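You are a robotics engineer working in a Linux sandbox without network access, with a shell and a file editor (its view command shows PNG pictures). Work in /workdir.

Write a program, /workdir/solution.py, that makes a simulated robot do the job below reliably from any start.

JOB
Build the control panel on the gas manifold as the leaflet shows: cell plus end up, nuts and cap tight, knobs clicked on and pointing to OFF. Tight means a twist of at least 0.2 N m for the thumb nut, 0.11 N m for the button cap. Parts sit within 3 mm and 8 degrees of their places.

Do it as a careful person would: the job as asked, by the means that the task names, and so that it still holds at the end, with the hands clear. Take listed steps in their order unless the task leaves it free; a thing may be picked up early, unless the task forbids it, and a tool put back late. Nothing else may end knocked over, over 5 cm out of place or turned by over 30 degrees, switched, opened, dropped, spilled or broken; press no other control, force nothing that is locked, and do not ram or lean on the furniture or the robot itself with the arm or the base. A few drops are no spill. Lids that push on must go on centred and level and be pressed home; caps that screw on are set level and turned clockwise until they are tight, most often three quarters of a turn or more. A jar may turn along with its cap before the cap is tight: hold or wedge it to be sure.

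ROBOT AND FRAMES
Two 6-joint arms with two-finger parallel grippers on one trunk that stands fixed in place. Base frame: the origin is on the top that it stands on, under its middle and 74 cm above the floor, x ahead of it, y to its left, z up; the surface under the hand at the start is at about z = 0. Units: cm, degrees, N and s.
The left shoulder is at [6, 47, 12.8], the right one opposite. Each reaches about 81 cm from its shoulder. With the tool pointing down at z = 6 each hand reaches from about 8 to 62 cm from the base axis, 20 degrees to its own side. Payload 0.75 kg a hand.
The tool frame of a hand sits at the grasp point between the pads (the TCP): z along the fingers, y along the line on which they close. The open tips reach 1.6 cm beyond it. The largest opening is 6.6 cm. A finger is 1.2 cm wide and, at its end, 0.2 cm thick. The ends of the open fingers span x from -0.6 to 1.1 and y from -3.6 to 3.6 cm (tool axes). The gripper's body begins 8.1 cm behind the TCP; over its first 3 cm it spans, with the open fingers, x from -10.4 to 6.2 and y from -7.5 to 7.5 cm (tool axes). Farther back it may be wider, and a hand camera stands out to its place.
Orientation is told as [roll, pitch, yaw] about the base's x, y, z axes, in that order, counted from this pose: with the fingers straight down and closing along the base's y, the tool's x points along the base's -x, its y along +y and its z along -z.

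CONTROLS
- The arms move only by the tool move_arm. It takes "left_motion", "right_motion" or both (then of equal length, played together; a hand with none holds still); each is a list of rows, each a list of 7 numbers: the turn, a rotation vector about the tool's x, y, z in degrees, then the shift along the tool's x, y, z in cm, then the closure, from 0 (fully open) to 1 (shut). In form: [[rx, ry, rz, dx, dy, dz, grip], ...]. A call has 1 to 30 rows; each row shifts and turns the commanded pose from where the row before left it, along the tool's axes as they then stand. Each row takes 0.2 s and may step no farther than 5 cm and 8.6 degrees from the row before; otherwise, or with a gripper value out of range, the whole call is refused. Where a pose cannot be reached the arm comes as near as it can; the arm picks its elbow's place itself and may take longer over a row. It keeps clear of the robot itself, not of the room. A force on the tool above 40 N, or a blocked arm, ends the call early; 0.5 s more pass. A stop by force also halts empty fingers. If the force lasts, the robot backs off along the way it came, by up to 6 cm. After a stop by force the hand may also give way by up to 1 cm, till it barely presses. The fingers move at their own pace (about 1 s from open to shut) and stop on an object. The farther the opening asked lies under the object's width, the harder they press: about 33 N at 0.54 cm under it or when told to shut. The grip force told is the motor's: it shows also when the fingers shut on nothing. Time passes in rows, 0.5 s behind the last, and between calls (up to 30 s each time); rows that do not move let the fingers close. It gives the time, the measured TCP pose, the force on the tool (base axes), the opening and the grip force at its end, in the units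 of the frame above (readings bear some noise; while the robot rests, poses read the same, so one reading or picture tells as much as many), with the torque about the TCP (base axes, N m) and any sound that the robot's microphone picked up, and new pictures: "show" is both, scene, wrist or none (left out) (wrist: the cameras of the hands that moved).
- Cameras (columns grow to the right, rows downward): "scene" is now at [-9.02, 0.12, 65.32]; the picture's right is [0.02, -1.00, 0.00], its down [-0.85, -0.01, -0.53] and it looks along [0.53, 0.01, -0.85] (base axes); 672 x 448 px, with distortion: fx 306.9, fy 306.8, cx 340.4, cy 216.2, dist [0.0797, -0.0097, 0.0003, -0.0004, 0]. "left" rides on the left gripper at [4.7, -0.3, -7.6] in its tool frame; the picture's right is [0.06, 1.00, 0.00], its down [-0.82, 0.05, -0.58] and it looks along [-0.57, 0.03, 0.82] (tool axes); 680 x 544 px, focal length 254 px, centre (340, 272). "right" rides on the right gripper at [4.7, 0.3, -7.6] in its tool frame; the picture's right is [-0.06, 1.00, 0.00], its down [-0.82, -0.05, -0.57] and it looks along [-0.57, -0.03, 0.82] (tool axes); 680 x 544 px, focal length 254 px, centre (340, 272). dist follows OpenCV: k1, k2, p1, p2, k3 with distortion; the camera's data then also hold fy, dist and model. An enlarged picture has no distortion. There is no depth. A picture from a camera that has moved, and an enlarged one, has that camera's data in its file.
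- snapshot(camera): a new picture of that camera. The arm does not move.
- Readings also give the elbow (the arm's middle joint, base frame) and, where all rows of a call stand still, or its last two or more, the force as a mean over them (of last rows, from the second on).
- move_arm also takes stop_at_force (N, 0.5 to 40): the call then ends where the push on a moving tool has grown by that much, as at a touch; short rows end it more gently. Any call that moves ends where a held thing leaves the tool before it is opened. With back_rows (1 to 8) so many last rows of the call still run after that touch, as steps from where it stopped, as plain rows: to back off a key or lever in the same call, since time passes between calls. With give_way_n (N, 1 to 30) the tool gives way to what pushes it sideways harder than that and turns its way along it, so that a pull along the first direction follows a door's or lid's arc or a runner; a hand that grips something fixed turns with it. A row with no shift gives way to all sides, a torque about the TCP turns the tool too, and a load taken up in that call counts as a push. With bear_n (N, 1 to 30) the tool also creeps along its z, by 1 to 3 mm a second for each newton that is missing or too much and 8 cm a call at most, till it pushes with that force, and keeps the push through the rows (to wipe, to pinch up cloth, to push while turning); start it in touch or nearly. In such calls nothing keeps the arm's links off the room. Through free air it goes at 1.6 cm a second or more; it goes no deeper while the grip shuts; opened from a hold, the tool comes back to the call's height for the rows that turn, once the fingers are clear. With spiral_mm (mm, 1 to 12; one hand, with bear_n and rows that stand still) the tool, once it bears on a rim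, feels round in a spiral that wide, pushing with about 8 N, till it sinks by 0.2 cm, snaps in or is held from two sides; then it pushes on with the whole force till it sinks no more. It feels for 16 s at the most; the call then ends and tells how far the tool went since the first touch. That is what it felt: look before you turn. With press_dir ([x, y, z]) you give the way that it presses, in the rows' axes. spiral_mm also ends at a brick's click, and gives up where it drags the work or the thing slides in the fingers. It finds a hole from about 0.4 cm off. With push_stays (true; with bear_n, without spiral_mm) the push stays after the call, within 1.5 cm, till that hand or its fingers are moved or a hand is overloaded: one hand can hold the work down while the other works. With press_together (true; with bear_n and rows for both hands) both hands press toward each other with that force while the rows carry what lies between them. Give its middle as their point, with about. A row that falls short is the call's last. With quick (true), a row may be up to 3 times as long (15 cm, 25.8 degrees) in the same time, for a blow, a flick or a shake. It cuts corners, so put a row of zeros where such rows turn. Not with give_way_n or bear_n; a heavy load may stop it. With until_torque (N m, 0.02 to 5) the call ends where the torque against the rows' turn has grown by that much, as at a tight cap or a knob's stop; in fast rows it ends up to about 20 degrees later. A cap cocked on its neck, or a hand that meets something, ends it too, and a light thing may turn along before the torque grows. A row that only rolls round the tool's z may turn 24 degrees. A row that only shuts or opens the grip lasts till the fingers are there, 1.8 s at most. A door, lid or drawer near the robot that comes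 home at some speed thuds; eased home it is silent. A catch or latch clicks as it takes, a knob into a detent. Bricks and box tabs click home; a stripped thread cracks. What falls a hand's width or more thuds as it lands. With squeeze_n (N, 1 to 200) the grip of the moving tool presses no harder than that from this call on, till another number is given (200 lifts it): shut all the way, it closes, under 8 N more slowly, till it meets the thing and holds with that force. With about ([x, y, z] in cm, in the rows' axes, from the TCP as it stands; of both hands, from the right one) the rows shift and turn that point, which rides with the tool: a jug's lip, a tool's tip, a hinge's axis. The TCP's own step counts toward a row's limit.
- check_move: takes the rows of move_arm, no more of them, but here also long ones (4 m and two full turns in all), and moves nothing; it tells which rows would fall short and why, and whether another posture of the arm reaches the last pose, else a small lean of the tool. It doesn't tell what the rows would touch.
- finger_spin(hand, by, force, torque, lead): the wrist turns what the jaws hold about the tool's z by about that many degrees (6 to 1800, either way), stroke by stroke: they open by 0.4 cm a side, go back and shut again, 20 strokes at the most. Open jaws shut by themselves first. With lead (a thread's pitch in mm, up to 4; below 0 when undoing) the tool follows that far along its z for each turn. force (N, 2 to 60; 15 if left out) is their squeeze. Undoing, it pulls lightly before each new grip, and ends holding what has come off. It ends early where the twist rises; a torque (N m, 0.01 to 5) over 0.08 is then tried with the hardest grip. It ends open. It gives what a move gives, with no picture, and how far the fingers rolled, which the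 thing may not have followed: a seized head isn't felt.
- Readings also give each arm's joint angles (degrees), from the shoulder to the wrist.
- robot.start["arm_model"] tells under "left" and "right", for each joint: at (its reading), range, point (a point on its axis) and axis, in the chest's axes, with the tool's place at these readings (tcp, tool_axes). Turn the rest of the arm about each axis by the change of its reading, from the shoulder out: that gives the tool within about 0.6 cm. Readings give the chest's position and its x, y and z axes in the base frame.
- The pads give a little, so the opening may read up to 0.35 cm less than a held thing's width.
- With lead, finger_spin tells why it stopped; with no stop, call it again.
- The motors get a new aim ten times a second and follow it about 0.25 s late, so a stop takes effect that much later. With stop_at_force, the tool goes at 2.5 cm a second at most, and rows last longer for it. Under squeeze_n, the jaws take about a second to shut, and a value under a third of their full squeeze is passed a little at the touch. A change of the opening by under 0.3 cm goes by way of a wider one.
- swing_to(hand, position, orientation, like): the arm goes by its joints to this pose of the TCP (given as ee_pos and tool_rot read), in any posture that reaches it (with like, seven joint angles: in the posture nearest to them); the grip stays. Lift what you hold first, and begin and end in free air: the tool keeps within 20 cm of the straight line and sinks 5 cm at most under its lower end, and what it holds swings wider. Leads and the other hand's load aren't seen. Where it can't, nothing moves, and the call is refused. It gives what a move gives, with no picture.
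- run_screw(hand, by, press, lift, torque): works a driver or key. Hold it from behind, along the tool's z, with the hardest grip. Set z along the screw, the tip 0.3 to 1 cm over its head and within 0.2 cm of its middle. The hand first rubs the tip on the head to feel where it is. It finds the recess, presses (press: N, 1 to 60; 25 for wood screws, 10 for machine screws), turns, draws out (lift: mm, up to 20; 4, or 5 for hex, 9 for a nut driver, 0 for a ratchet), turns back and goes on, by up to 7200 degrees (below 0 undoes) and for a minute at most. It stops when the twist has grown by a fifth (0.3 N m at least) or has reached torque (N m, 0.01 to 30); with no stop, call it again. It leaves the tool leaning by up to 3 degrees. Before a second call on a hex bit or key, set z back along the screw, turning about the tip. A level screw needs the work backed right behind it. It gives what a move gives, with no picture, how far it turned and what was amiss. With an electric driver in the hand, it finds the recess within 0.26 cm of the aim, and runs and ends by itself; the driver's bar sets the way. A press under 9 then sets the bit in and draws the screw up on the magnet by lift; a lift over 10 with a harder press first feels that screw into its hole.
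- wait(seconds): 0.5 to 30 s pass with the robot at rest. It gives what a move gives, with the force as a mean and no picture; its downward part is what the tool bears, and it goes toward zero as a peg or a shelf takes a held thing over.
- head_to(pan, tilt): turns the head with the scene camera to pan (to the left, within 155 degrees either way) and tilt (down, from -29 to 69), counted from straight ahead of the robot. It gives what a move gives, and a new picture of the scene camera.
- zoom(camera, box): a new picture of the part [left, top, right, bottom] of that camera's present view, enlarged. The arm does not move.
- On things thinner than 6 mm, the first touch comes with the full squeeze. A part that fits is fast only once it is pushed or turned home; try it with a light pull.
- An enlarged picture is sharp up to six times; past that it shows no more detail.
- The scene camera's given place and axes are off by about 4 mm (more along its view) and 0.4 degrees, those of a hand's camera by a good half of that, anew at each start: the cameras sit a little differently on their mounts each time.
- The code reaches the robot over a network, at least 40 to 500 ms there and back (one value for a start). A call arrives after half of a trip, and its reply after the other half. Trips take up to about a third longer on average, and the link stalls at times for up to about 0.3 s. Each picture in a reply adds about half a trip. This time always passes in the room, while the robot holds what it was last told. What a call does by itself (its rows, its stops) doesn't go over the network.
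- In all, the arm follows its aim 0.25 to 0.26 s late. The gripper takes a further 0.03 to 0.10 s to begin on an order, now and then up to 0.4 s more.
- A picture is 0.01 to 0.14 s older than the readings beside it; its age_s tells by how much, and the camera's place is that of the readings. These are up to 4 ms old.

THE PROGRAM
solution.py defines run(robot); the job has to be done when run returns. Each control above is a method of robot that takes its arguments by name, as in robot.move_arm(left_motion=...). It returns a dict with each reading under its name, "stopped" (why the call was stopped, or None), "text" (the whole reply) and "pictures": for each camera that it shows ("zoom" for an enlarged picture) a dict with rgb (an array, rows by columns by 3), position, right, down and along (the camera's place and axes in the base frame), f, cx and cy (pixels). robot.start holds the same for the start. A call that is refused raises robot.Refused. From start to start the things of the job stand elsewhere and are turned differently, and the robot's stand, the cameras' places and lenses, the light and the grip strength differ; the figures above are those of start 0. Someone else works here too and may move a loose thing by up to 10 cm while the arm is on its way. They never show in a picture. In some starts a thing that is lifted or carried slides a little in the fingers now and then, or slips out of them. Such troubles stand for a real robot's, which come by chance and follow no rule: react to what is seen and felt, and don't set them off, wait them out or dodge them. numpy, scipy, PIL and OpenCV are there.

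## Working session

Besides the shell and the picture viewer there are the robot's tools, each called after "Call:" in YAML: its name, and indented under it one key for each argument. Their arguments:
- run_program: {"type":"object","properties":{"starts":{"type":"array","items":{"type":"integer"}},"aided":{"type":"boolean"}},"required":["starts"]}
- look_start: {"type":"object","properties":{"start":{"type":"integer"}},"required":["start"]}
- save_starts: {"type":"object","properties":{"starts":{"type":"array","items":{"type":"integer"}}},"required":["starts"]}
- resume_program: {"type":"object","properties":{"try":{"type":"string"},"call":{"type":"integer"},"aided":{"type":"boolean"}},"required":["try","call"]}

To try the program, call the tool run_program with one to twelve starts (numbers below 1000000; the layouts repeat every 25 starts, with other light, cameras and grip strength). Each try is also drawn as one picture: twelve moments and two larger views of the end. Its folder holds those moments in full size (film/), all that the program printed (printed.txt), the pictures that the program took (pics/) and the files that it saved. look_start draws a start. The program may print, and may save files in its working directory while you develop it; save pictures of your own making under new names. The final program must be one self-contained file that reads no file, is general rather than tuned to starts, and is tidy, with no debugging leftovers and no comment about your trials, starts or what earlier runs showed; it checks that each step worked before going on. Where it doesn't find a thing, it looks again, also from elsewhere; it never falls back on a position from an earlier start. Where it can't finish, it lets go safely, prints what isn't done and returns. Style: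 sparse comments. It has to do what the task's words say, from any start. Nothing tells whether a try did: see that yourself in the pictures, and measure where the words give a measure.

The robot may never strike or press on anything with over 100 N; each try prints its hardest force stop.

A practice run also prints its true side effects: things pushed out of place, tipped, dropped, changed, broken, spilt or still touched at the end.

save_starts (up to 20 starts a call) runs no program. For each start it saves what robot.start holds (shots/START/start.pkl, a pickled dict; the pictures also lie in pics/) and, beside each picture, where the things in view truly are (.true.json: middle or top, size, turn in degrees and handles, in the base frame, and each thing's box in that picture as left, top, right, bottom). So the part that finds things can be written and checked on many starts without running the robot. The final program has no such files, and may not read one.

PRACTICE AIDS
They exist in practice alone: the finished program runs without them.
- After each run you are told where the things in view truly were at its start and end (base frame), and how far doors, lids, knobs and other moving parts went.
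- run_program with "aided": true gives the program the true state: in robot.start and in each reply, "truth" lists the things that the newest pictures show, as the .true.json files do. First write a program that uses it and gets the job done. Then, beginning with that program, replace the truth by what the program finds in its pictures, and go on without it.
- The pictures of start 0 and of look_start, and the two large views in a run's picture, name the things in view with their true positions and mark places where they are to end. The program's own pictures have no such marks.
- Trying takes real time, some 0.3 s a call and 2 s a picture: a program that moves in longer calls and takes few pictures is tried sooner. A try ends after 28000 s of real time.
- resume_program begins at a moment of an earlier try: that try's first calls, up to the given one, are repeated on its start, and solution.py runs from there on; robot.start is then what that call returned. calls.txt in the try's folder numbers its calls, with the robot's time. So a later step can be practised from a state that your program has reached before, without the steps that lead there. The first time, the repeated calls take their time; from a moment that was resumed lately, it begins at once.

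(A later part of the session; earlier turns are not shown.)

```bash
cd /workdir; ls; ls dev; cat dev/mk.sh; cat dev/p1_geom.py dev/p2_shapes.py dev/p3_parts.py
```

```text
__pycache__
dev
pics
runs
shots
solution.py
start0
ba0.py
dbg.py
devlib.py
e1.py
fitdims.py
fitparts.py
kin.pkl
kin.py
kin2.py
mk.sh
mont.py
p1_geom.py
p2_shapes.py
p3_parts.py
p4_fit.py
p5_kin.py
p6_arm.py
x0.py
#!/bin/sh
# usage: mk.sh extra files...
cd /workdir/dev; cat p[0-9]*.py "$@" > ../solution.py; python3 -m py_compile ../solution.py; date
"""Builds the burner panel: valves, fascia, thumb nuts, dial rings, knobs, cell and button cap.

Lengths are in cm, angles in degrees, poses are 4 x 4 matrices.
"""
import itertools

import cv2
import numpy as np
from scipy import ndimage
from scipy.optimize import least_squares
from scipy.spatial.transform import Rotation

# ---------------------------------------------------------------- geometry

X, Y, Z = np.eye(3)
DOWN = np.diag([-1.0, 1.0, -1.0])
inv = np.linalg.inv
norm = np.linalg.norm


def unit(v):
    return v / np.maximum(norm(v, axis=-1, keepdims=True), 1e-9)


def wrap(angle):
    return (angle + 180) % 360 - 180


def turn(vector):
    return Rotation.from_rotvec(vector, degrees=True).as_matrix()


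def turn_of(R):
    return Rotation.from_matrix(R[:3, :3]).as_rotvec(degrees=True)


def pose(p=(0, 0, 0), R=None):
    T = np.eye(4)
    T[:3, 3] = p
    if R is not None:
        T[:3, :3] = R
    return T


def flat_pose(x, y, z=0.0, yaw=0.0):
    return pose((x, y, z), turn(yaw * Z))


def shifted(T, d):
    return pose(T[:3, 3] + d, T[:3, :3])


def nudged(T, v):
    """T shifted by v[:3] and turned about its own origin by v[3:], both in the outer axes."""
    return pose(T[:3, 3] + v[:3], turn(v[3:]) @ T[:3, :3])


def gap(A, B):
    """The nudge that takes B to A."""
    return np.r_[A[:3, 3] - B[:3, 3], turn_of(A[:3, :3] @ B[:3, :3].T)]


def apply(T, P):
    return np.asarray(P, float) @ T[:3, :3].T + T[:3, 3]


def heading(v):
    return float(np.degrees(np.arctan2(v[1], v[0])))


def angle_between(a, b):
    return float(np.degrees(np.arccos(np.clip(unit(a) @ unit(b), -1, 1))))


def swing(a, b):
    """The shortest rotation that takes direction a to b."""
    return turn(unit(np.cross(a, b)) * angle_between(a, b))


def tool_axes(yaw, lean=0.0):
    """Fingers down, camera looking along yaw; lean swings the fingertips forward."""
    return turn(yaw * Z) @ turn(-lean * Y) @ DOWN


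# ---------------------------------------------------------------- shapes

def line(a, b, step):
    a, b = np.asarray(a, float), np.asarray(b, float)
    n = max(2, int(norm(b - a) / step))
    return a + np.outer((np.arange(n) + 0.5) / n, b - a), np.tile(unit(b - a), (n, 1))


def circle(centre, r, step):
    a = np.linspace(0, 2 * np.pi, max(12, int(2 * np.pi * r / step)), endpoint=False)
    return (np.asarray(centre, float) + r * np.c_[np.cos(a), np.sin(a), 0 * a],
            np.c_[-np.sin(a), np.cos(a), 0 * a])


def blocks(planes, P, eye):
    """Which sight lines from P to the eye pass through the convex body N x <= b."""
    N, b = planes
    start, rate = P @ N.T - b, (eye - P) @ N.T
    t = -start / np.where(np.abs(rate) < 1e-9, 1e-9, rate)
    enter = np.where(rate < 0, t, 0).max(1)
    leave = np.where(rate >= 0, t, 1).min(1)
    return leave > enter + 1e-6


class Prism:
    """An upright convex prism; its edges may be rounded."""

    def __init__(self, outline, z0, z1, bevel=0.0, foot=False):
        V = np.c_[np.asarray(outline, float), np.zeros(len(outline))]
        side = unit(np.cross(np.roll(V, -1, 0) - V, Z))
        self.planes = np.r_[side, [Z, -Z]], np.r_[(side * V).sum(1), z1, -z0] - 0.02 - 0.45 * bevel
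        before = np.roll(side, 1, 0)
        V = V - bevel * (side + before) / (1 + (side * before).sum(1, keepdims=True))
        low, high = V + (z0 + bevel) * Z, V + (z1 - bevel) * Z
        self.bevel, self.rims = bevel, []
        for i in range(len(V)):
            j = (i + 1) % len(V)
            self.rims += [(high[i], high[j], Z, side[i]), (low[i], high[i], before[i], side[i])]
            if foot:
                self.rims.append((low[i], low[j], -Z, side[i]))

    def edges(self, eye, step):
        for a, b, n1, n2 in self.rims:
            sight = unit(eye - (a + b) / 2)
            f1, f2 = sight @ n1, sight @ n2
            if max(f1, f2) < 0 or norm(b - a) < step:
                continue
            if min(f1, f2) <= 0:
                out = unit(np.cross(b - a, sight))
                out = self.bevel * out * np.sign(out @ (n1 + n2))
                yield (*line(a + out, b + out, step), 1.0)
            elif min(f1, f2) > 0.2:
                out = self.bevel * unit(n1 + n2)
                yield (*line(a + out, b + out, step), 0.3 if self.bevel else 0.7)

    def hides(self, P, eye):
        return blocks(self.planes, P, eye)


def box(x0, x1, y0, y1, z0, z1, **options):
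    return Prism([(x0, y0), (x1, y0), (x1, y1), (x0, y1)], z0, z1, **options)


class Lathe:
    """A convex turned body from (radius, height) pairs; a bore makes it a cup open at the top."""

    def __init__(self, profile, frame=None, bore=None, foot=True):
        self.profile, self.bore, self.foot = profile, bore, foot
        self.frame = np.eye(4) if frame is None else frame
        self.back = inv(self.frame)
        a = np.linspace(0, 2 * np.pi, 16, endpoint=False)
        N, b = [[Z, -Z]], [[profile[-1][1] - 0.02, -profile[0][1] - 0.02]]
        for (r0, z0), (r1, z1) in zip(profile, profile[1:]):
            slope = (r1 - r0) / (z1 - z0)
            N.append(np.c_[np.cos(a), np.sin(a), np.full(16, -slope)])
            b.append(np.full(16, 0.98 * r0 - 0.02 - slope * z0))
        self.planes = np.concatenate(N), np.concatenate(b)

    def edges(self, eye, step):
        e = apply(self.back, eye)
        found = []
        slopes = [(r1 - r0) / (z1 - z0) for (r0, z0), (r1, z1) in zip(self.profile, self.profile[1:])]
        for i, (r, z) in enumerate(self.profile):
            if i == 0 and not self.foot:
                continue
            P, T = circle((0, 0, z), r, step)
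            sight, radial = e - P, P * (1, 1, 0) / r
            below = -sight[:, 2] if i == 0 else (sight * (radial - slopes[i - 1] * Z)).sum(1)
            above = sight[:, 2] if i == len(slopes) else (sight * (radial - slopes[i] * Z)).sum(1)
            rim, crease = below * above <= 0, (below > 0) & (above > 0)
            found += [(P[rim], T[rim], 1.0), (P[crease], T[crease], 0.4)]
        for (r0, z0), (r1, z1), slope in zip(self.profile, self.profile[1:], slopes):
            c = (r0 + slope * (e[2] - z0)) / max(np.hypot(e[0], e[1]), 1e-6)
            if abs(c) < 1 and z1 - z0 > step:
                for a in np.arctan2(e[1], e[0]) + np.arccos(c) * np.array([1, -1]):
                    d = np.array([np.cos(a), np.sin(a), 0])
                    found.append((*line(r0 * d + z0 * Z, r1 * d + z1 * Z, step), 1.0))
        if self.bore and e[2] > self.profile[-1][1]:
            found.append((*circle((0, 0, self.profile[-1][1]), self.bore, step), 0.8))
        for P, T, w in found:
            yield apply(self.frame, P), T @ self.frame[:3, :3].T, w

    def hides(self, P, eye):
        P, e = apply(self.back, P), apply(self.back, eye)
        hidden = blocks(self.planes, P, e)
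        top = self.profile[-1][1]
        if self.bore and e[2] > top:
            through = P + (e - P) * ((top - P[:, 2]) / (e[2] - P[:, 2] + 1e-9))[:, None]
            hidden &= np.maximum(norm(through[:, :2], axis=1), norm(P[:, :2], axis=1)) > self.bore
        return hidden


class Mark:
    """A hole's rim or a painted outline on a face that looks up (or down)."""

    def __init__(self, centre, radius=None, outline=None, facing=1, weight=1.0):
        self.centre, self.radius, self.outline = np.asarray(centre, float), radius, outline
        self.facing, self.weight = facing, weight

    def edges(self, eye, step):
        if unit(eye - self.centre)[2] * self.facing < 0.15:
            return
        if self.radius:
            yield (*circle(self.centre, self.radius, step / 2), self.weight)
        else:
            V = self.centre + np.c_[self.outline, np.zeros(len(self.outline))]
            for a, b in zip(V, np.roll(V, -1, 0)):
                yield (*line(a, b, step / 2), self.weight)

    def hides(self, P, eye):
        return np.zeros(len(P), bool)


class Shape:
    """Bodies in one frame, and further shapes at poses in it."""

    def __init__(self, bodies, attached=()):
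        self.members = [(body, np.eye(4)) for body in bodies]
        for shape, T in attached:
            self.members += [(body, T @ U) for body, U in shape.members]

    def hides(self, P, eye):
        hidden = np.zeros(len(P), bool)
        for body, T in self.members:
            back = inv(T)
            hidden |= body.hides(apply(back, P), apply(back, eye))
        return hidden

    def edges(self, eye, step):
        """Points, tangents and weights of the edges seen from the eye."""
        found = [(apply(T, P), D @ T[:3, :3].T, np.full(len(P), w)) for body, T in self.members
                 for P, D, w in body.edges(apply(inv(T), eye), step)]
        P, D, w = (np.concatenate(column) for column in zip(*found))
        seen = ~self.hides(P, eye)
        return P[seen], D[seen], w[seen]


# ---------------------------------------------------------------- the parts
# The manifold's frame lies on the mat under its middle, x to the rear (OFF), y to the gas inlet.

SEATS = (13.6, 6.8, 0.0, -6.8)
STUDS = (18.65, -18.65)
TUBE = -13.33
PLATE_TOP, RAIL_TOP, POST_TOP, TUBE_TOP, STUD_TOP = 0.8, 2.96, 5.18, 6.52, 6.76


def manifold_shape():
    bodies = [box(-3.32, 3.32, -20.68, 20.68, 0, PLATE_TOP, bevel=0.1),
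              box(-1.2, 1.2, -9.15, 16.0, PLATE_TOP, RAIL_TOP, bevel=0.06, foot=True),
              Lathe([(1.075, 2.18), (1.075, TUBE_TOP)], flat_pose(0, TUBE), bore=0.75, foot=False),
              Lathe([(1.27, PLATE_TOP), (1.27, 2.18)], flat_pose(0, TUBE))]
    for y in SEATS:
        bodies += [Mark((0, y, RAIL_TOP), 0.48),
                   box(-1.68, -1.37, y - 0.98, y + 0.98, PLATE_TOP, 4.15, bevel=0.05, foot=True),
                   box(1.62, 2.26, y + 0.61, y + 0.95, PLATE_TOP, 4.3, bevel=0.05),
                   box(1.62, 2.26, y - 0.95, y - 0.61, PLATE_TOP, 4.3, bevel=0.05)]
    a = np.radians(np.arange(6) * 60)
    for y in STUDS:
        bodies += [Prism(np.c_[0.8 * np.cos(a), y + 0.8 * np.sin(a)], PLATE_TOP, POST_TOP, foot=True),
                   Lathe([(0.29, POST_TOP), (0.29, STUD_TOP - 0.12), (0.2, STUD_TOP)], flat_pose(0, y), foot=False)]
    return Shape(bodies)


MANIFOLD = manifold_shape()
```

```bash
cd /workdir; cat dev/p4_fit.py dev/p5_kin.py dev/p6_arm.py
```

```text
# ---------------------------------------------------------------- fitting shapes to pictures

class View:
    """A picture with its camera's pose; `blind` marks the pixels that the robot covers."""

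    def __init__(self, picture, camera=None):
        rgb = picture['rgb']
        self.f, self.c = picture['f'], np.array([picture['cx'], picture['cy']])
        if 'dist' in picture:
            K = np.array([[self.f, 0, self.c[0]], [0, picture['fy'], self.c[1]], [0, 0, 1]])
            flat = np.array([[self.f, 0, self.c[0]], [0, self.f, self.c[1]], [0, 0, 1]])
            rgb = cv2.undistort(rgb, K, np.array(picture['dist'], float), None, flat)
        self.rgb = rgb
        self.size = np.array(rgb.shape[1::-1])
        self.camera = camera_of(picture) if camera is None else camera
        self.blind = np.zeros(rgb.shape[:2], np.uint8)
        self.cover = []
        r, g, b = cv2.split(cv2.GaussianBlur(rgb.astype(np.float32), (0, 0), 0.7))
        self.tones = cv2.merge([(r + g + b) / 3, 1.6 * (r - g), 0.8 * (g - b)])

    @property
    def eye(self):
        return self.camera[:3, 3]

    def project(self, P):
        Q = apply(inv(self.camera), P)
        return Q[..., :2] / np.maximum(Q[..., 2:], 0.3) * self.f + self.c

    def ray(self, uv):
        uv = np.asarray(uv, float)
        return unit(np.concatenate([(uv - self.c) / self.f, np.ones_like(uv[..., :1])], -1)) @ self.camera[:3, :3].T

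    def on_level(self, uv, z):
        d = self.ray(uv)
        return self.eye + d * (z - self.eye[2]) / np.minimum(d[..., 2:], -0.02)

    def scale_at(self, p):
        return self.f / max(apply(inv(self.camera), p)[2], 2.0)

    def shows(self, uv, margin=3):
        inside = ((uv >= margin) & (uv < self.size - 1 - margin)).all(-1)
        u, v = np.moveaxis(np.clip(uv, 0, self.size - 1).astype(int), -1, 0)
        return inside & (self.blind[v, u] == 0)

    def edges(self, shape, T, step):
        """The shape's edge samples that this view shows, in the shape's frame."""
        P, D, w = shape.edges(apply(inv(T), self.eye), step)
        W = apply(T, P)
        keep = self.shows(self.project(W)) & (apply(inv(self.camera), W)[:, 2] > 2)
        for other, U in self.cover:
            keep &= ~other.hides(apply(inv(U), W), apply(inv(U), self.eye))
        return P[keep], D[keep], w[keep]

    def normals(self, W, D):
        uv = self.project(W)
        along = unit(self.project(W + 0.02 * D) - uv)
        return uv, along[:, ::-1] * (1, -1)

    def nearest_edges(self, uv, normal, window):
        """The offset of the likeliest edge along each normal, and how clear it is (0 to 1)."""
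        offsets = np.arange(-int(2 * window) - 3, int(2 * window) + 4)
        along = normal[:, ::-1] * (1, -1)
        tones = 0
        for side in (-1.5, 0, 1.5):
            at = ((uv + side * along)[:, None] + offsets[:, None] * normal[:, None]).astype(np.float32)
            tones = tones + cv2.remap(self.tones, at, None, cv2.INTER_LINEAR, borderMode=cv2.BORDER_REPLICATE) / 3
        slope = norm(tones[:, 2:] - tones[:, :-2], axis=-1)
        before, here, after = slope[:, :-2], slope[:, 1:-1], slope[:, 2:]
        strength = here / (tones[:, 2:-2, 0] + 14)
        clear = strength ** 2 / (strength ** 2 + 0.012) * ((here >= before) & (here >= after))
        k = (clear * strength ** 0.3 * np.exp(-0.5 * (offsets[2:-2] / window) ** 2)).argmax(1)
        a, b, c, clear = (values[np.arange(len(k)), k] for values in (before, here, after, clear))
        return offsets[2:-2][k] + np.clip(0.5 * (a - c) / np.minimum(a - 2 * b + c, -1e-6), -0.5, 0.5), clear

    def edge_maps(self, blur):
        """Soft maps of where edges of eight directions lie."""
        tones = cv2.GaussianBlur(self.tones, (0, 0), max(0.6, blur / 3))
        gain = max(1, blur / 3) / 4 / (tones[..., :1] + 14)
        gx, gy = (cv2.Sobel(tones, cv2.CV_32F, *d) * gain for d in ((1, 0), (0, 1)))
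        size = np.sqrt((gx * gx + gy * gy).sum(-1)) + 1e-6
        maps = []
        for a in np.arange(8) * np.pi / 8:
            share = ((np.float32(np.cos(a)) * gx + np.float32(np.sin(a)) * gy) ** 2).sum(-1) / size ** 2
            strength = cv2.GaussianBlur(share ** 4 * size ** 2 / (size ** 2 + 0.012), (0, 0), blur / 2)
            maps.append(strength - cv2.blur(strength, (int(6 * blur) | 1,) * 2))
        return np.array(maps) * (self.blind == 0)


def camera_of(picture):
    axes = np.array([picture['right'], picture['down'], picture['along']]).T
    return pose(picture['position'], Rotation.from_matrix(axes).as_matrix())


class Fit:
    """A fitted pose, the share of its edges that were found, and the information on its nudge."""

    def __init__(self, T, share=0.0, count=0, information=None):
        self.T, self.share, self.count, self.information = T, share, count, information


def search(view, shape, poses, blur, step, best=1):
    """The poses (all near the first) whose edges lie best on the picture's."""
    P, D, w = view.edges(shape, poses[0], step)
    if len(P) < 8:
        return [poses[0]]
    maps = view.edge_maps(blur)
    poses = np.array(poses)
    scores = []
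    for chunk in np.array_split(poses, len(poses) // 400 + 1):
        W = np.einsum('kij,nj->kni', chunk[:, :3, :3], P) + chunk[:, None, :3, 3]
        uv = view.project(W)
        d = view.project(W + 0.02 * np.einsum('kij,nj->kni', chunk[:, :3, :3], D)) - uv
        k = np.round(np.arctan2(d[..., 1], d[..., 0]) * 8 / np.pi + 4).astype(int) % 8
        u, v = np.moveaxis(np.clip(np.round(uv), 0, view.size - 1).astype(int), -1, 0)
        scores.append((maps[k, v, u] * view.shows(uv)) @ w)
    return list(poses[np.argsort(-np.concatenate(scores))[:best]])


def refine(views, shape, T, spread, reach=8, step=0.3, prior=None):
    """Pulls the shape's edges onto those in the views; spread is the doubt on each part of a nudge."""
    prior = T if prior is None else prior
    stiffness = np.diag(1 / np.square(np.maximum(spread, 1e-4)))
    for window in np.geomspace(reach, 1.5, 7):
        rows, found, total = [], 0.0, 0.0
        for view in views:
            P, D, w = view.edges(shape, T, step)
            if not len(P):
                continue
            uv, n = view.normals(apply(T, P), D @ T[:3, :3].T)
            at, clear = view.nearest_edges(uv, n, window)
            rows.append((view, P, n, uv + at[:, None] * n, w * clear))
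            found += (w * (clear > 0.2) * (np.abs(at) < 1.8)).sum()
            total += w.sum()
        if total < 6:
            return Fit(prior)
        for _ in range(3):
            H, slope = np.zeros((6, 6)), np.zeros(6)
            for view, P, n, target, w in rows:
                W = apply(T, P)
                Q = apply(inv(view.camera), W)
                miss = ((view.project(W) - target) * n).sum(1)
                pull = np.c_[n, -(n * Q[:, :2]).sum(1) / Q[:, 2]] * view.f / Q[:, 2:] @ view.camera[:3, :3].T
                J = np.c_[pull, np.radians(np.cross(W - T[:3, 3], pull))]
                weight = w / (1 + (miss / (0.6 * window)) ** 2) ** 2 * min(1, 40 / w.sum().clip(1)) / (0.5 * window) ** 2
                H += J.T @ (J * weight[:, None])
                slope += J.T @ (weight * miss)
            T = nudged(T, -np.linalg.solve(H + stiffness, slope + stiffness @ gap(T, prior)))
    return Fit(T, found / total, total, H)


def grid(T, spans, steps):
    """T itself, then nudges of it on a grid."""
    axes = [np.arange(-int(s / d), int(s / d) + 1) * d for s, d in zip(spans, steps)]
    v = np.r_[np.zeros((1, 6)), np.array(list(itertools.product(*axes)))]
    poses = np.tile(T, (len(v), 1, 1))
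    poses[:, :3, 3] += v[:, :3]
    poses[:, :3, :3] = turn(v[:, 3:]) @ T[:3, :3]
    return poses


# ---------------------------------------------------------------- kinematics
# Joints: waist, shoulder, elbow, forearm roll, wrist pitch, wrist roll.

SHOULDER_Y = {'left': 47.0, 'right': -47.0}
UPPER_ARM, FOREARM, HAND = 30.594, 30.0, 19.97
JOINT_AXES = (Z, Y, Y, Z, Y, Z)
LINKS = (0, UPPER_ARM, 0, FOREARM, 0, HAND)
LOWER = np.array([-170, -80, 7, -100, 14, -168])
UPPER = np.array([170, 79, 160, 100, 123, 168])


def shoulder(side):
    return np.array([6.0, SHOULDER_Y[side], 12.8])


def joint_frames(side, q):
    """The frame after each joint, then the tool's."""
    frames, T = [], pose(shoulder(side))
    for axis, c, s, length in zip(JOINT_AXES, np.cos(np.radians(q)), np.sin(np.radians(q)), LINKS):
        R = [[c, -s, 0], [s, c, 0], [0, 0, 1]] if axis[2] else [[c, 0, s], [0, 1, 0], [-s, 0, c]]
        frames.append(T @ pose(R=R))
        T = frames[-1] @ pose(length * Z)
    return frames + [T]


def forward(side, q):
    return joint_frames(side, q)[-1]


def inverse(side, T):
    """Joint angles, elbow up; the elbow reads zero where the pose is out of reach."""
    w = T[:3, 3] - HAND * T[:3, 2] - shoulder(side)
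    d = norm(w)
    bend = np.pi - np.arccos(np.clip((UPPER_ARM ** 2 + FOREARM ** 2 - d * d) / (2 * UPPER_ARM * FOREARM), -1, 1))
    lift = np.arccos(w[2] / d) - np.arctan2(FOREARM * np.sin(bend), UPPER_ARM + FOREARM * np.cos(bend))
    waist = np.arctan2(w[1], w[0])
    cw, sw, cp, sp = np.cos(waist), np.sin(waist), np.cos(lift + bend), np.sin(lift + bend)
    W = np.array([[cw * cp, sw * cp, -sp], [-sw, cw, 0], [cw * sp, sw * sp, cp]]) @ T[:3, :3]
    return np.degrees([waist, lift, bend, np.arctan2(W[1, 2], W[0, 2]),
                       np.arccos(np.clip(W[2, 2], -1, 1)), np.arctan2(W[2, 1], -W[2, 0])])


def jacobian(side, q):
    """The tool's shift (cm) and turn (radians) for a radian at each joint."""
    frames = joint_frames(side, q)
    axes = np.array([F[:3, :3] @ a for F, a in zip(frames, JOINT_AXES)])
    arms = frames[-1][:3, 3] - np.array([F[:3, 3] for F in frames[:-1]])
    return np.c_[np.cross(axes, arms), axes].T


def read_pose(reply, side):
    R = Rotation.from_euler('xyz', reply[side + '_tool_rot'], degrees=True).as_matrix() @ DOWN
    return pose(reply[side + '_ee_pos'], R)


# ---------------------------------------------------------------- an arm

OPEN = 6.6
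WRIST, ALL_JOINTS = [3, 4, 5], [0, 1, 2, 3, 4, 5]


class Trouble(Exception):
    """A step did not go as planned."""


class Arm:
    """Moves a hand in true poses, making up for the joints' offsets and friction."""

    def __init__(self, robot, side):
        self.robot, self.side = robot, side
        self.offsets = np.zeros(6)
        self.given_mount = inv(read_pose(robot.start, side)) @ camera_of(robot.start['pictures'][side])
        self.mount = self.given_mount
        self.lead = {1: np.array([0.13, 0.5, 0.15, 0.13, 0.13, 0.13]),
                     -1: np.array([-0.13, -1.4, -0.55, -0.13, -0.2, -0.13])}
        self.closure = 0.0
        self.take(robot.start)
        self.lose_aim()

    def take(self, reply):
        self.reply = reply
        self.q = inverse(self.side, read_pose(reply, self.side))
        self.width = reply[self.side + '_grip_width']
        self.force = np.array(reply[self.side + '_force'])
        return reply

    def lose_aim(self):
        self.aim, self.way, self.aim_known = self.q.copy(), np.zeros(6), False

    @property
    def tool(self):
        return forward(self.side, self.q + self.offsets)

    def joints_for(self, T):
        return inverse(self.side, T) - self.offsets

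    def reaches(self, T, margin=0.0):
        q = self.joints_for(T)
        return bool((q > LOWER + margin).all() and (q < UPPER - margin).all())

    def send(self, aims, **options):
        """Plays joint aims as rows. Returns why the call ended early, or None."""
        rows, here = [], forward(self.side, self.aim)
        for start, end in zip([self.aim] + aims, aims):
            d = gap(forward(self.side, end), here)
            n = int(max(norm(d[:3]) / 4.6, norm(d[3:]) / 8.2)) + 1
            for i in range(1, n + 1):
                there = forward(self.side, start + (end - start) * i / n)
                step = inv(here) @ there
                rows.append([*map(float, turn_of(step)), *map(float, step[:3, 3]), self.closure])
                here = there
        for i in range(0, len(rows), 30):
            reply = self.take(self.robot.move_arm(**{self.side + '_motion': rows[i:i + 30]}, **options))
            short = [key for key in reply if 'out of reach' in key or 'short' in key]
            if reply['stopped'] or short:
                self.lose_aim()
                self.aim_known = 'now the measured' in (reply['stopped'] or '')
                return reply['stopped'] or short[0]
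        self.aim = aims[-1].copy()
        return None

    def set_aim(self):
        """Restores the knowledge of the commanded pose; the hand must be in free air."""
        T = forward(self.side, self.q + (self.lead[1] + self.lead[-1]) / 2)
        angles = Rotation.from_matrix(T[:3, :3] @ DOWN).as_euler('xyz', degrees=True)
        self.take(self.robot.swing_to(hand=self.side, position=T[:3, 3].tolist(), orientation=angles.tolist(),
                                      like=list(self.reply[self.side + '_joint angles'])))
        self.aim, self.way, self.aim_known = inverse(self.side, T), np.zeros(6), True

    def follow(self, path, free=True, **options):
        """Leads the joints along a path of angles, each aim ahead of its joint by the friction band."""
        start, aims = self.q.copy(), []
        lead, turned, way = self.aim - self.q, self.q.copy(), self.way.copy()
        for q in path:
            moved = np.abs(q - turned) > 0.08
            now = np.where(moved, np.sign(q - turned), way)
            lead = np.where(now != way, np.where(now > 0, self.lead[1], self.lead[-1]), lead)
            way, turned = now, np.where(moved, q, turned)
            aims.append(q + lead)
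        stopped = self.send(aims + aims[-1:], **options)
        if stopped:
            return stopped
        self.way = way
        last = path[-min(len(path), 5)] if len(path) > 5 else start
        for j in np.flatnonzero((self.q - last) * way > 0.6) if free and self.aim_known else ():
            band = self.lead[int(way[j])]
            band[j] += (0.7 if j == 1 else 0.3) * (self.aim[j] - self.q[j] - band[j])
        return None

    def path(self, goals, speed):
        """Joint angles for straight moves through the goals, easing in and out."""
        points, start = [], self.q + self.offsets
        for goal in goals:
            end = inverse(self.side, goal)
            A = forward(self.side, start)
            n = int(max(norm(goal[:3, 3] - A[:3, 3]) / 0.25, np.abs(end - start).max() / 1.0)) + 1
            for s in np.arange(1, n + 1) / n:
                B = forward(self.side, start + s * (end - start))
                q = inverse(self.side, pose(A[:3, 3] + s * (goal[:3, 3] - A[:3, 3]), B[:3, :3]))
                points.append(q if q[2] > LOWER[2] else start + s * (end - start))
            start = end
        poses = [self.tool] + [forward(self.side, q) for q in points]
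        steps = np.array([gap(b, a) for a, b in zip(poses, poses[1:])])
        effort = np.r_[0, np.cumsum(np.maximum(norm(steps[:, :3], axis=1) / speed, norm(steps[:, 3:], axis=1) / 38) + 1e-6)]
        n = int(effort[-1] / 0.2) + 2
        pace = np.minimum(np.minimum(np.arange(n) + 0.7, np.arange(n)[::-1] + 0.45), 1)
        marks = np.cumsum(pace) / pace.sum() * effort[-1]
        points = np.array([self.q + self.offsets] + points)
        return list(np.array([np.interp(marks, effort, column) for column in points.T]).T - self.offsets)

    def move(self, *goals, speed=18.0, **options):
        stopped = self.follow(self.path(goals, speed), **options)
        if stopped:
            raise Trouble(stopped)

    def miss(self, goal, point):
        """How far the given point of the tool, and its attitude, are from the goal."""
        return gap(goal @ pose(point), self.tool @ pose(point))

    def trim(self, goal, point=(0, 0, 0), side=0.04, height=0.12, tilt=1.0, spin=0.6, tries=6):
        """Closes in on the goal, with as few of the big, sticky joints as will do."""
        limits = np.array([side, side, height, tilt, tilt, spin])
        for attempt in range(tries + 1):
            miss = self.miss(goal, point) / limits
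            if max(norm(miss[:2]), abs(miss[2]), norm(miss[3:5]), abs(miss[5])) < 1:
                return True
            if attempt == tries:
                return False
            J = jacobian(self.side, self.q + self.offsets)
            J[:3] += np.cross(J[3:].T, self.tool[:3, :3] @ point).T
            J = np.r_[np.radians(J[:3]), J[3:]] / limits[:, None]
            for joints in (WRIST, [1] + WRIST, [0] + WRIST, [0, 1] + WRIST, [1, 2] + WRIST, ALL_JOINTS):
                step = np.zeros(6)
                step[joints] = np.linalg.lstsq(J[:, joints], miss, rcond=None)[0]
                left = miss - J @ step
                if max(abs(left[2]), norm(left[3:5])) < 0.75:
                    break
            self.step(step)

    def step(self, change, **options):
        """A small change of the joints' angles; joints that are not asked to move keep their aim."""
        way = np.where(np.abs(change) > 0.04, np.sign(change), 0)
        middle = (self.lead[1] + self.lead[-1]) / 2
        fresh = self.q + change + middle + 0.85 * (np.where(way > 0, self.lead[1], self.lead[-1]) - middle)
        aim = np.where(way == 0, self.aim, np.where(way == self.way, self.aim + change, fresh))
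        self.way = np.where(way == 0, self.way, way)
        stopped = self.send([(self.aim + aim) / 2, aim], **options)
        if stopped:
            raise Trouble(stopped)

    def set_width(self, width, **options):
        self.closure = float(np.clip(1 - width / OPEN, 0, 1))
        return self.send([self.aim], **options)

    def shoot(self, around=None, size=0.0):
        """A picture from the hand, enlarged to about `size` cm around a point if one is given."""
        if around is None:
            picture = self.robot.snapshot(camera=self.side)['pictures'][self.side]
        else:
            first = self.robot.start['pictures'][self.side]
            Q = apply(inv(self.tool @ self.mount), around)
            centre = Q[:2] / Q[2] * first['f'] + (first['cx'], first['cy'])
            picture = enlarge(self.robot, self.side, centre, size / Q[2] * first['f'])
        q = inverse(self.side, camera_of(picture) @ inv(self.given_mount))
        view = View(picture)
        view.q, view.arm, view.width = q, self, self.width
        self.place_view(view)
        return view

    def place_view(self, view):
        view.camera = forward(self.side, view.q + self.offsets) @ self.mount
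        view.blind[:] = 0
        for corners in finger_hulls(view.width, 0.12 if self.offsets.any() else 0.45):
            uv = view.project(apply(view.camera @ inv(self.mount), corners))
            cv2.fillConvexPoly(view.blind, cv2.convexHull(uv.astype(np.int32)), 1)


def finger_hulls(width, margin):
    """Corner points of two convex bodies, in the tool's frame, that hold the fingers."""
    levels = [((-0.55, 0.6), (0.0, 0.25), 1.6 + margin), ((-3.1, 2.5), (0.5, 3.0), -3.9), ((-3.1, 2.3), (1.0, 3.0), -6.5)]
    return [np.array([(x + margin * i, s * (width / 2 + y + margin * k), z) for xs, ys, z in levels
                      for x, i in zip(xs, (-1, 1)) for y, k in zip(ys, (-1, 1))]) for s in (1, -1)]


def enlarge(robot, camera, centre, height):
    """An enlarged picture whose box has about this middle and height in the camera's pixels."""
    size = np.array(robot.start['pictures'][camera]['rgb'].shape[1::-1])
    half = size / 2 * np.clip(height / size[1], 1 / 6, 0.95)
    centre = np.clip(centre, half, size - half)
    box = [int(round(v)) for v in (*(centre - half), *(centre + half))]
    return robot.zoom(camera=camera, box=box)['pictures']['zoom']
```

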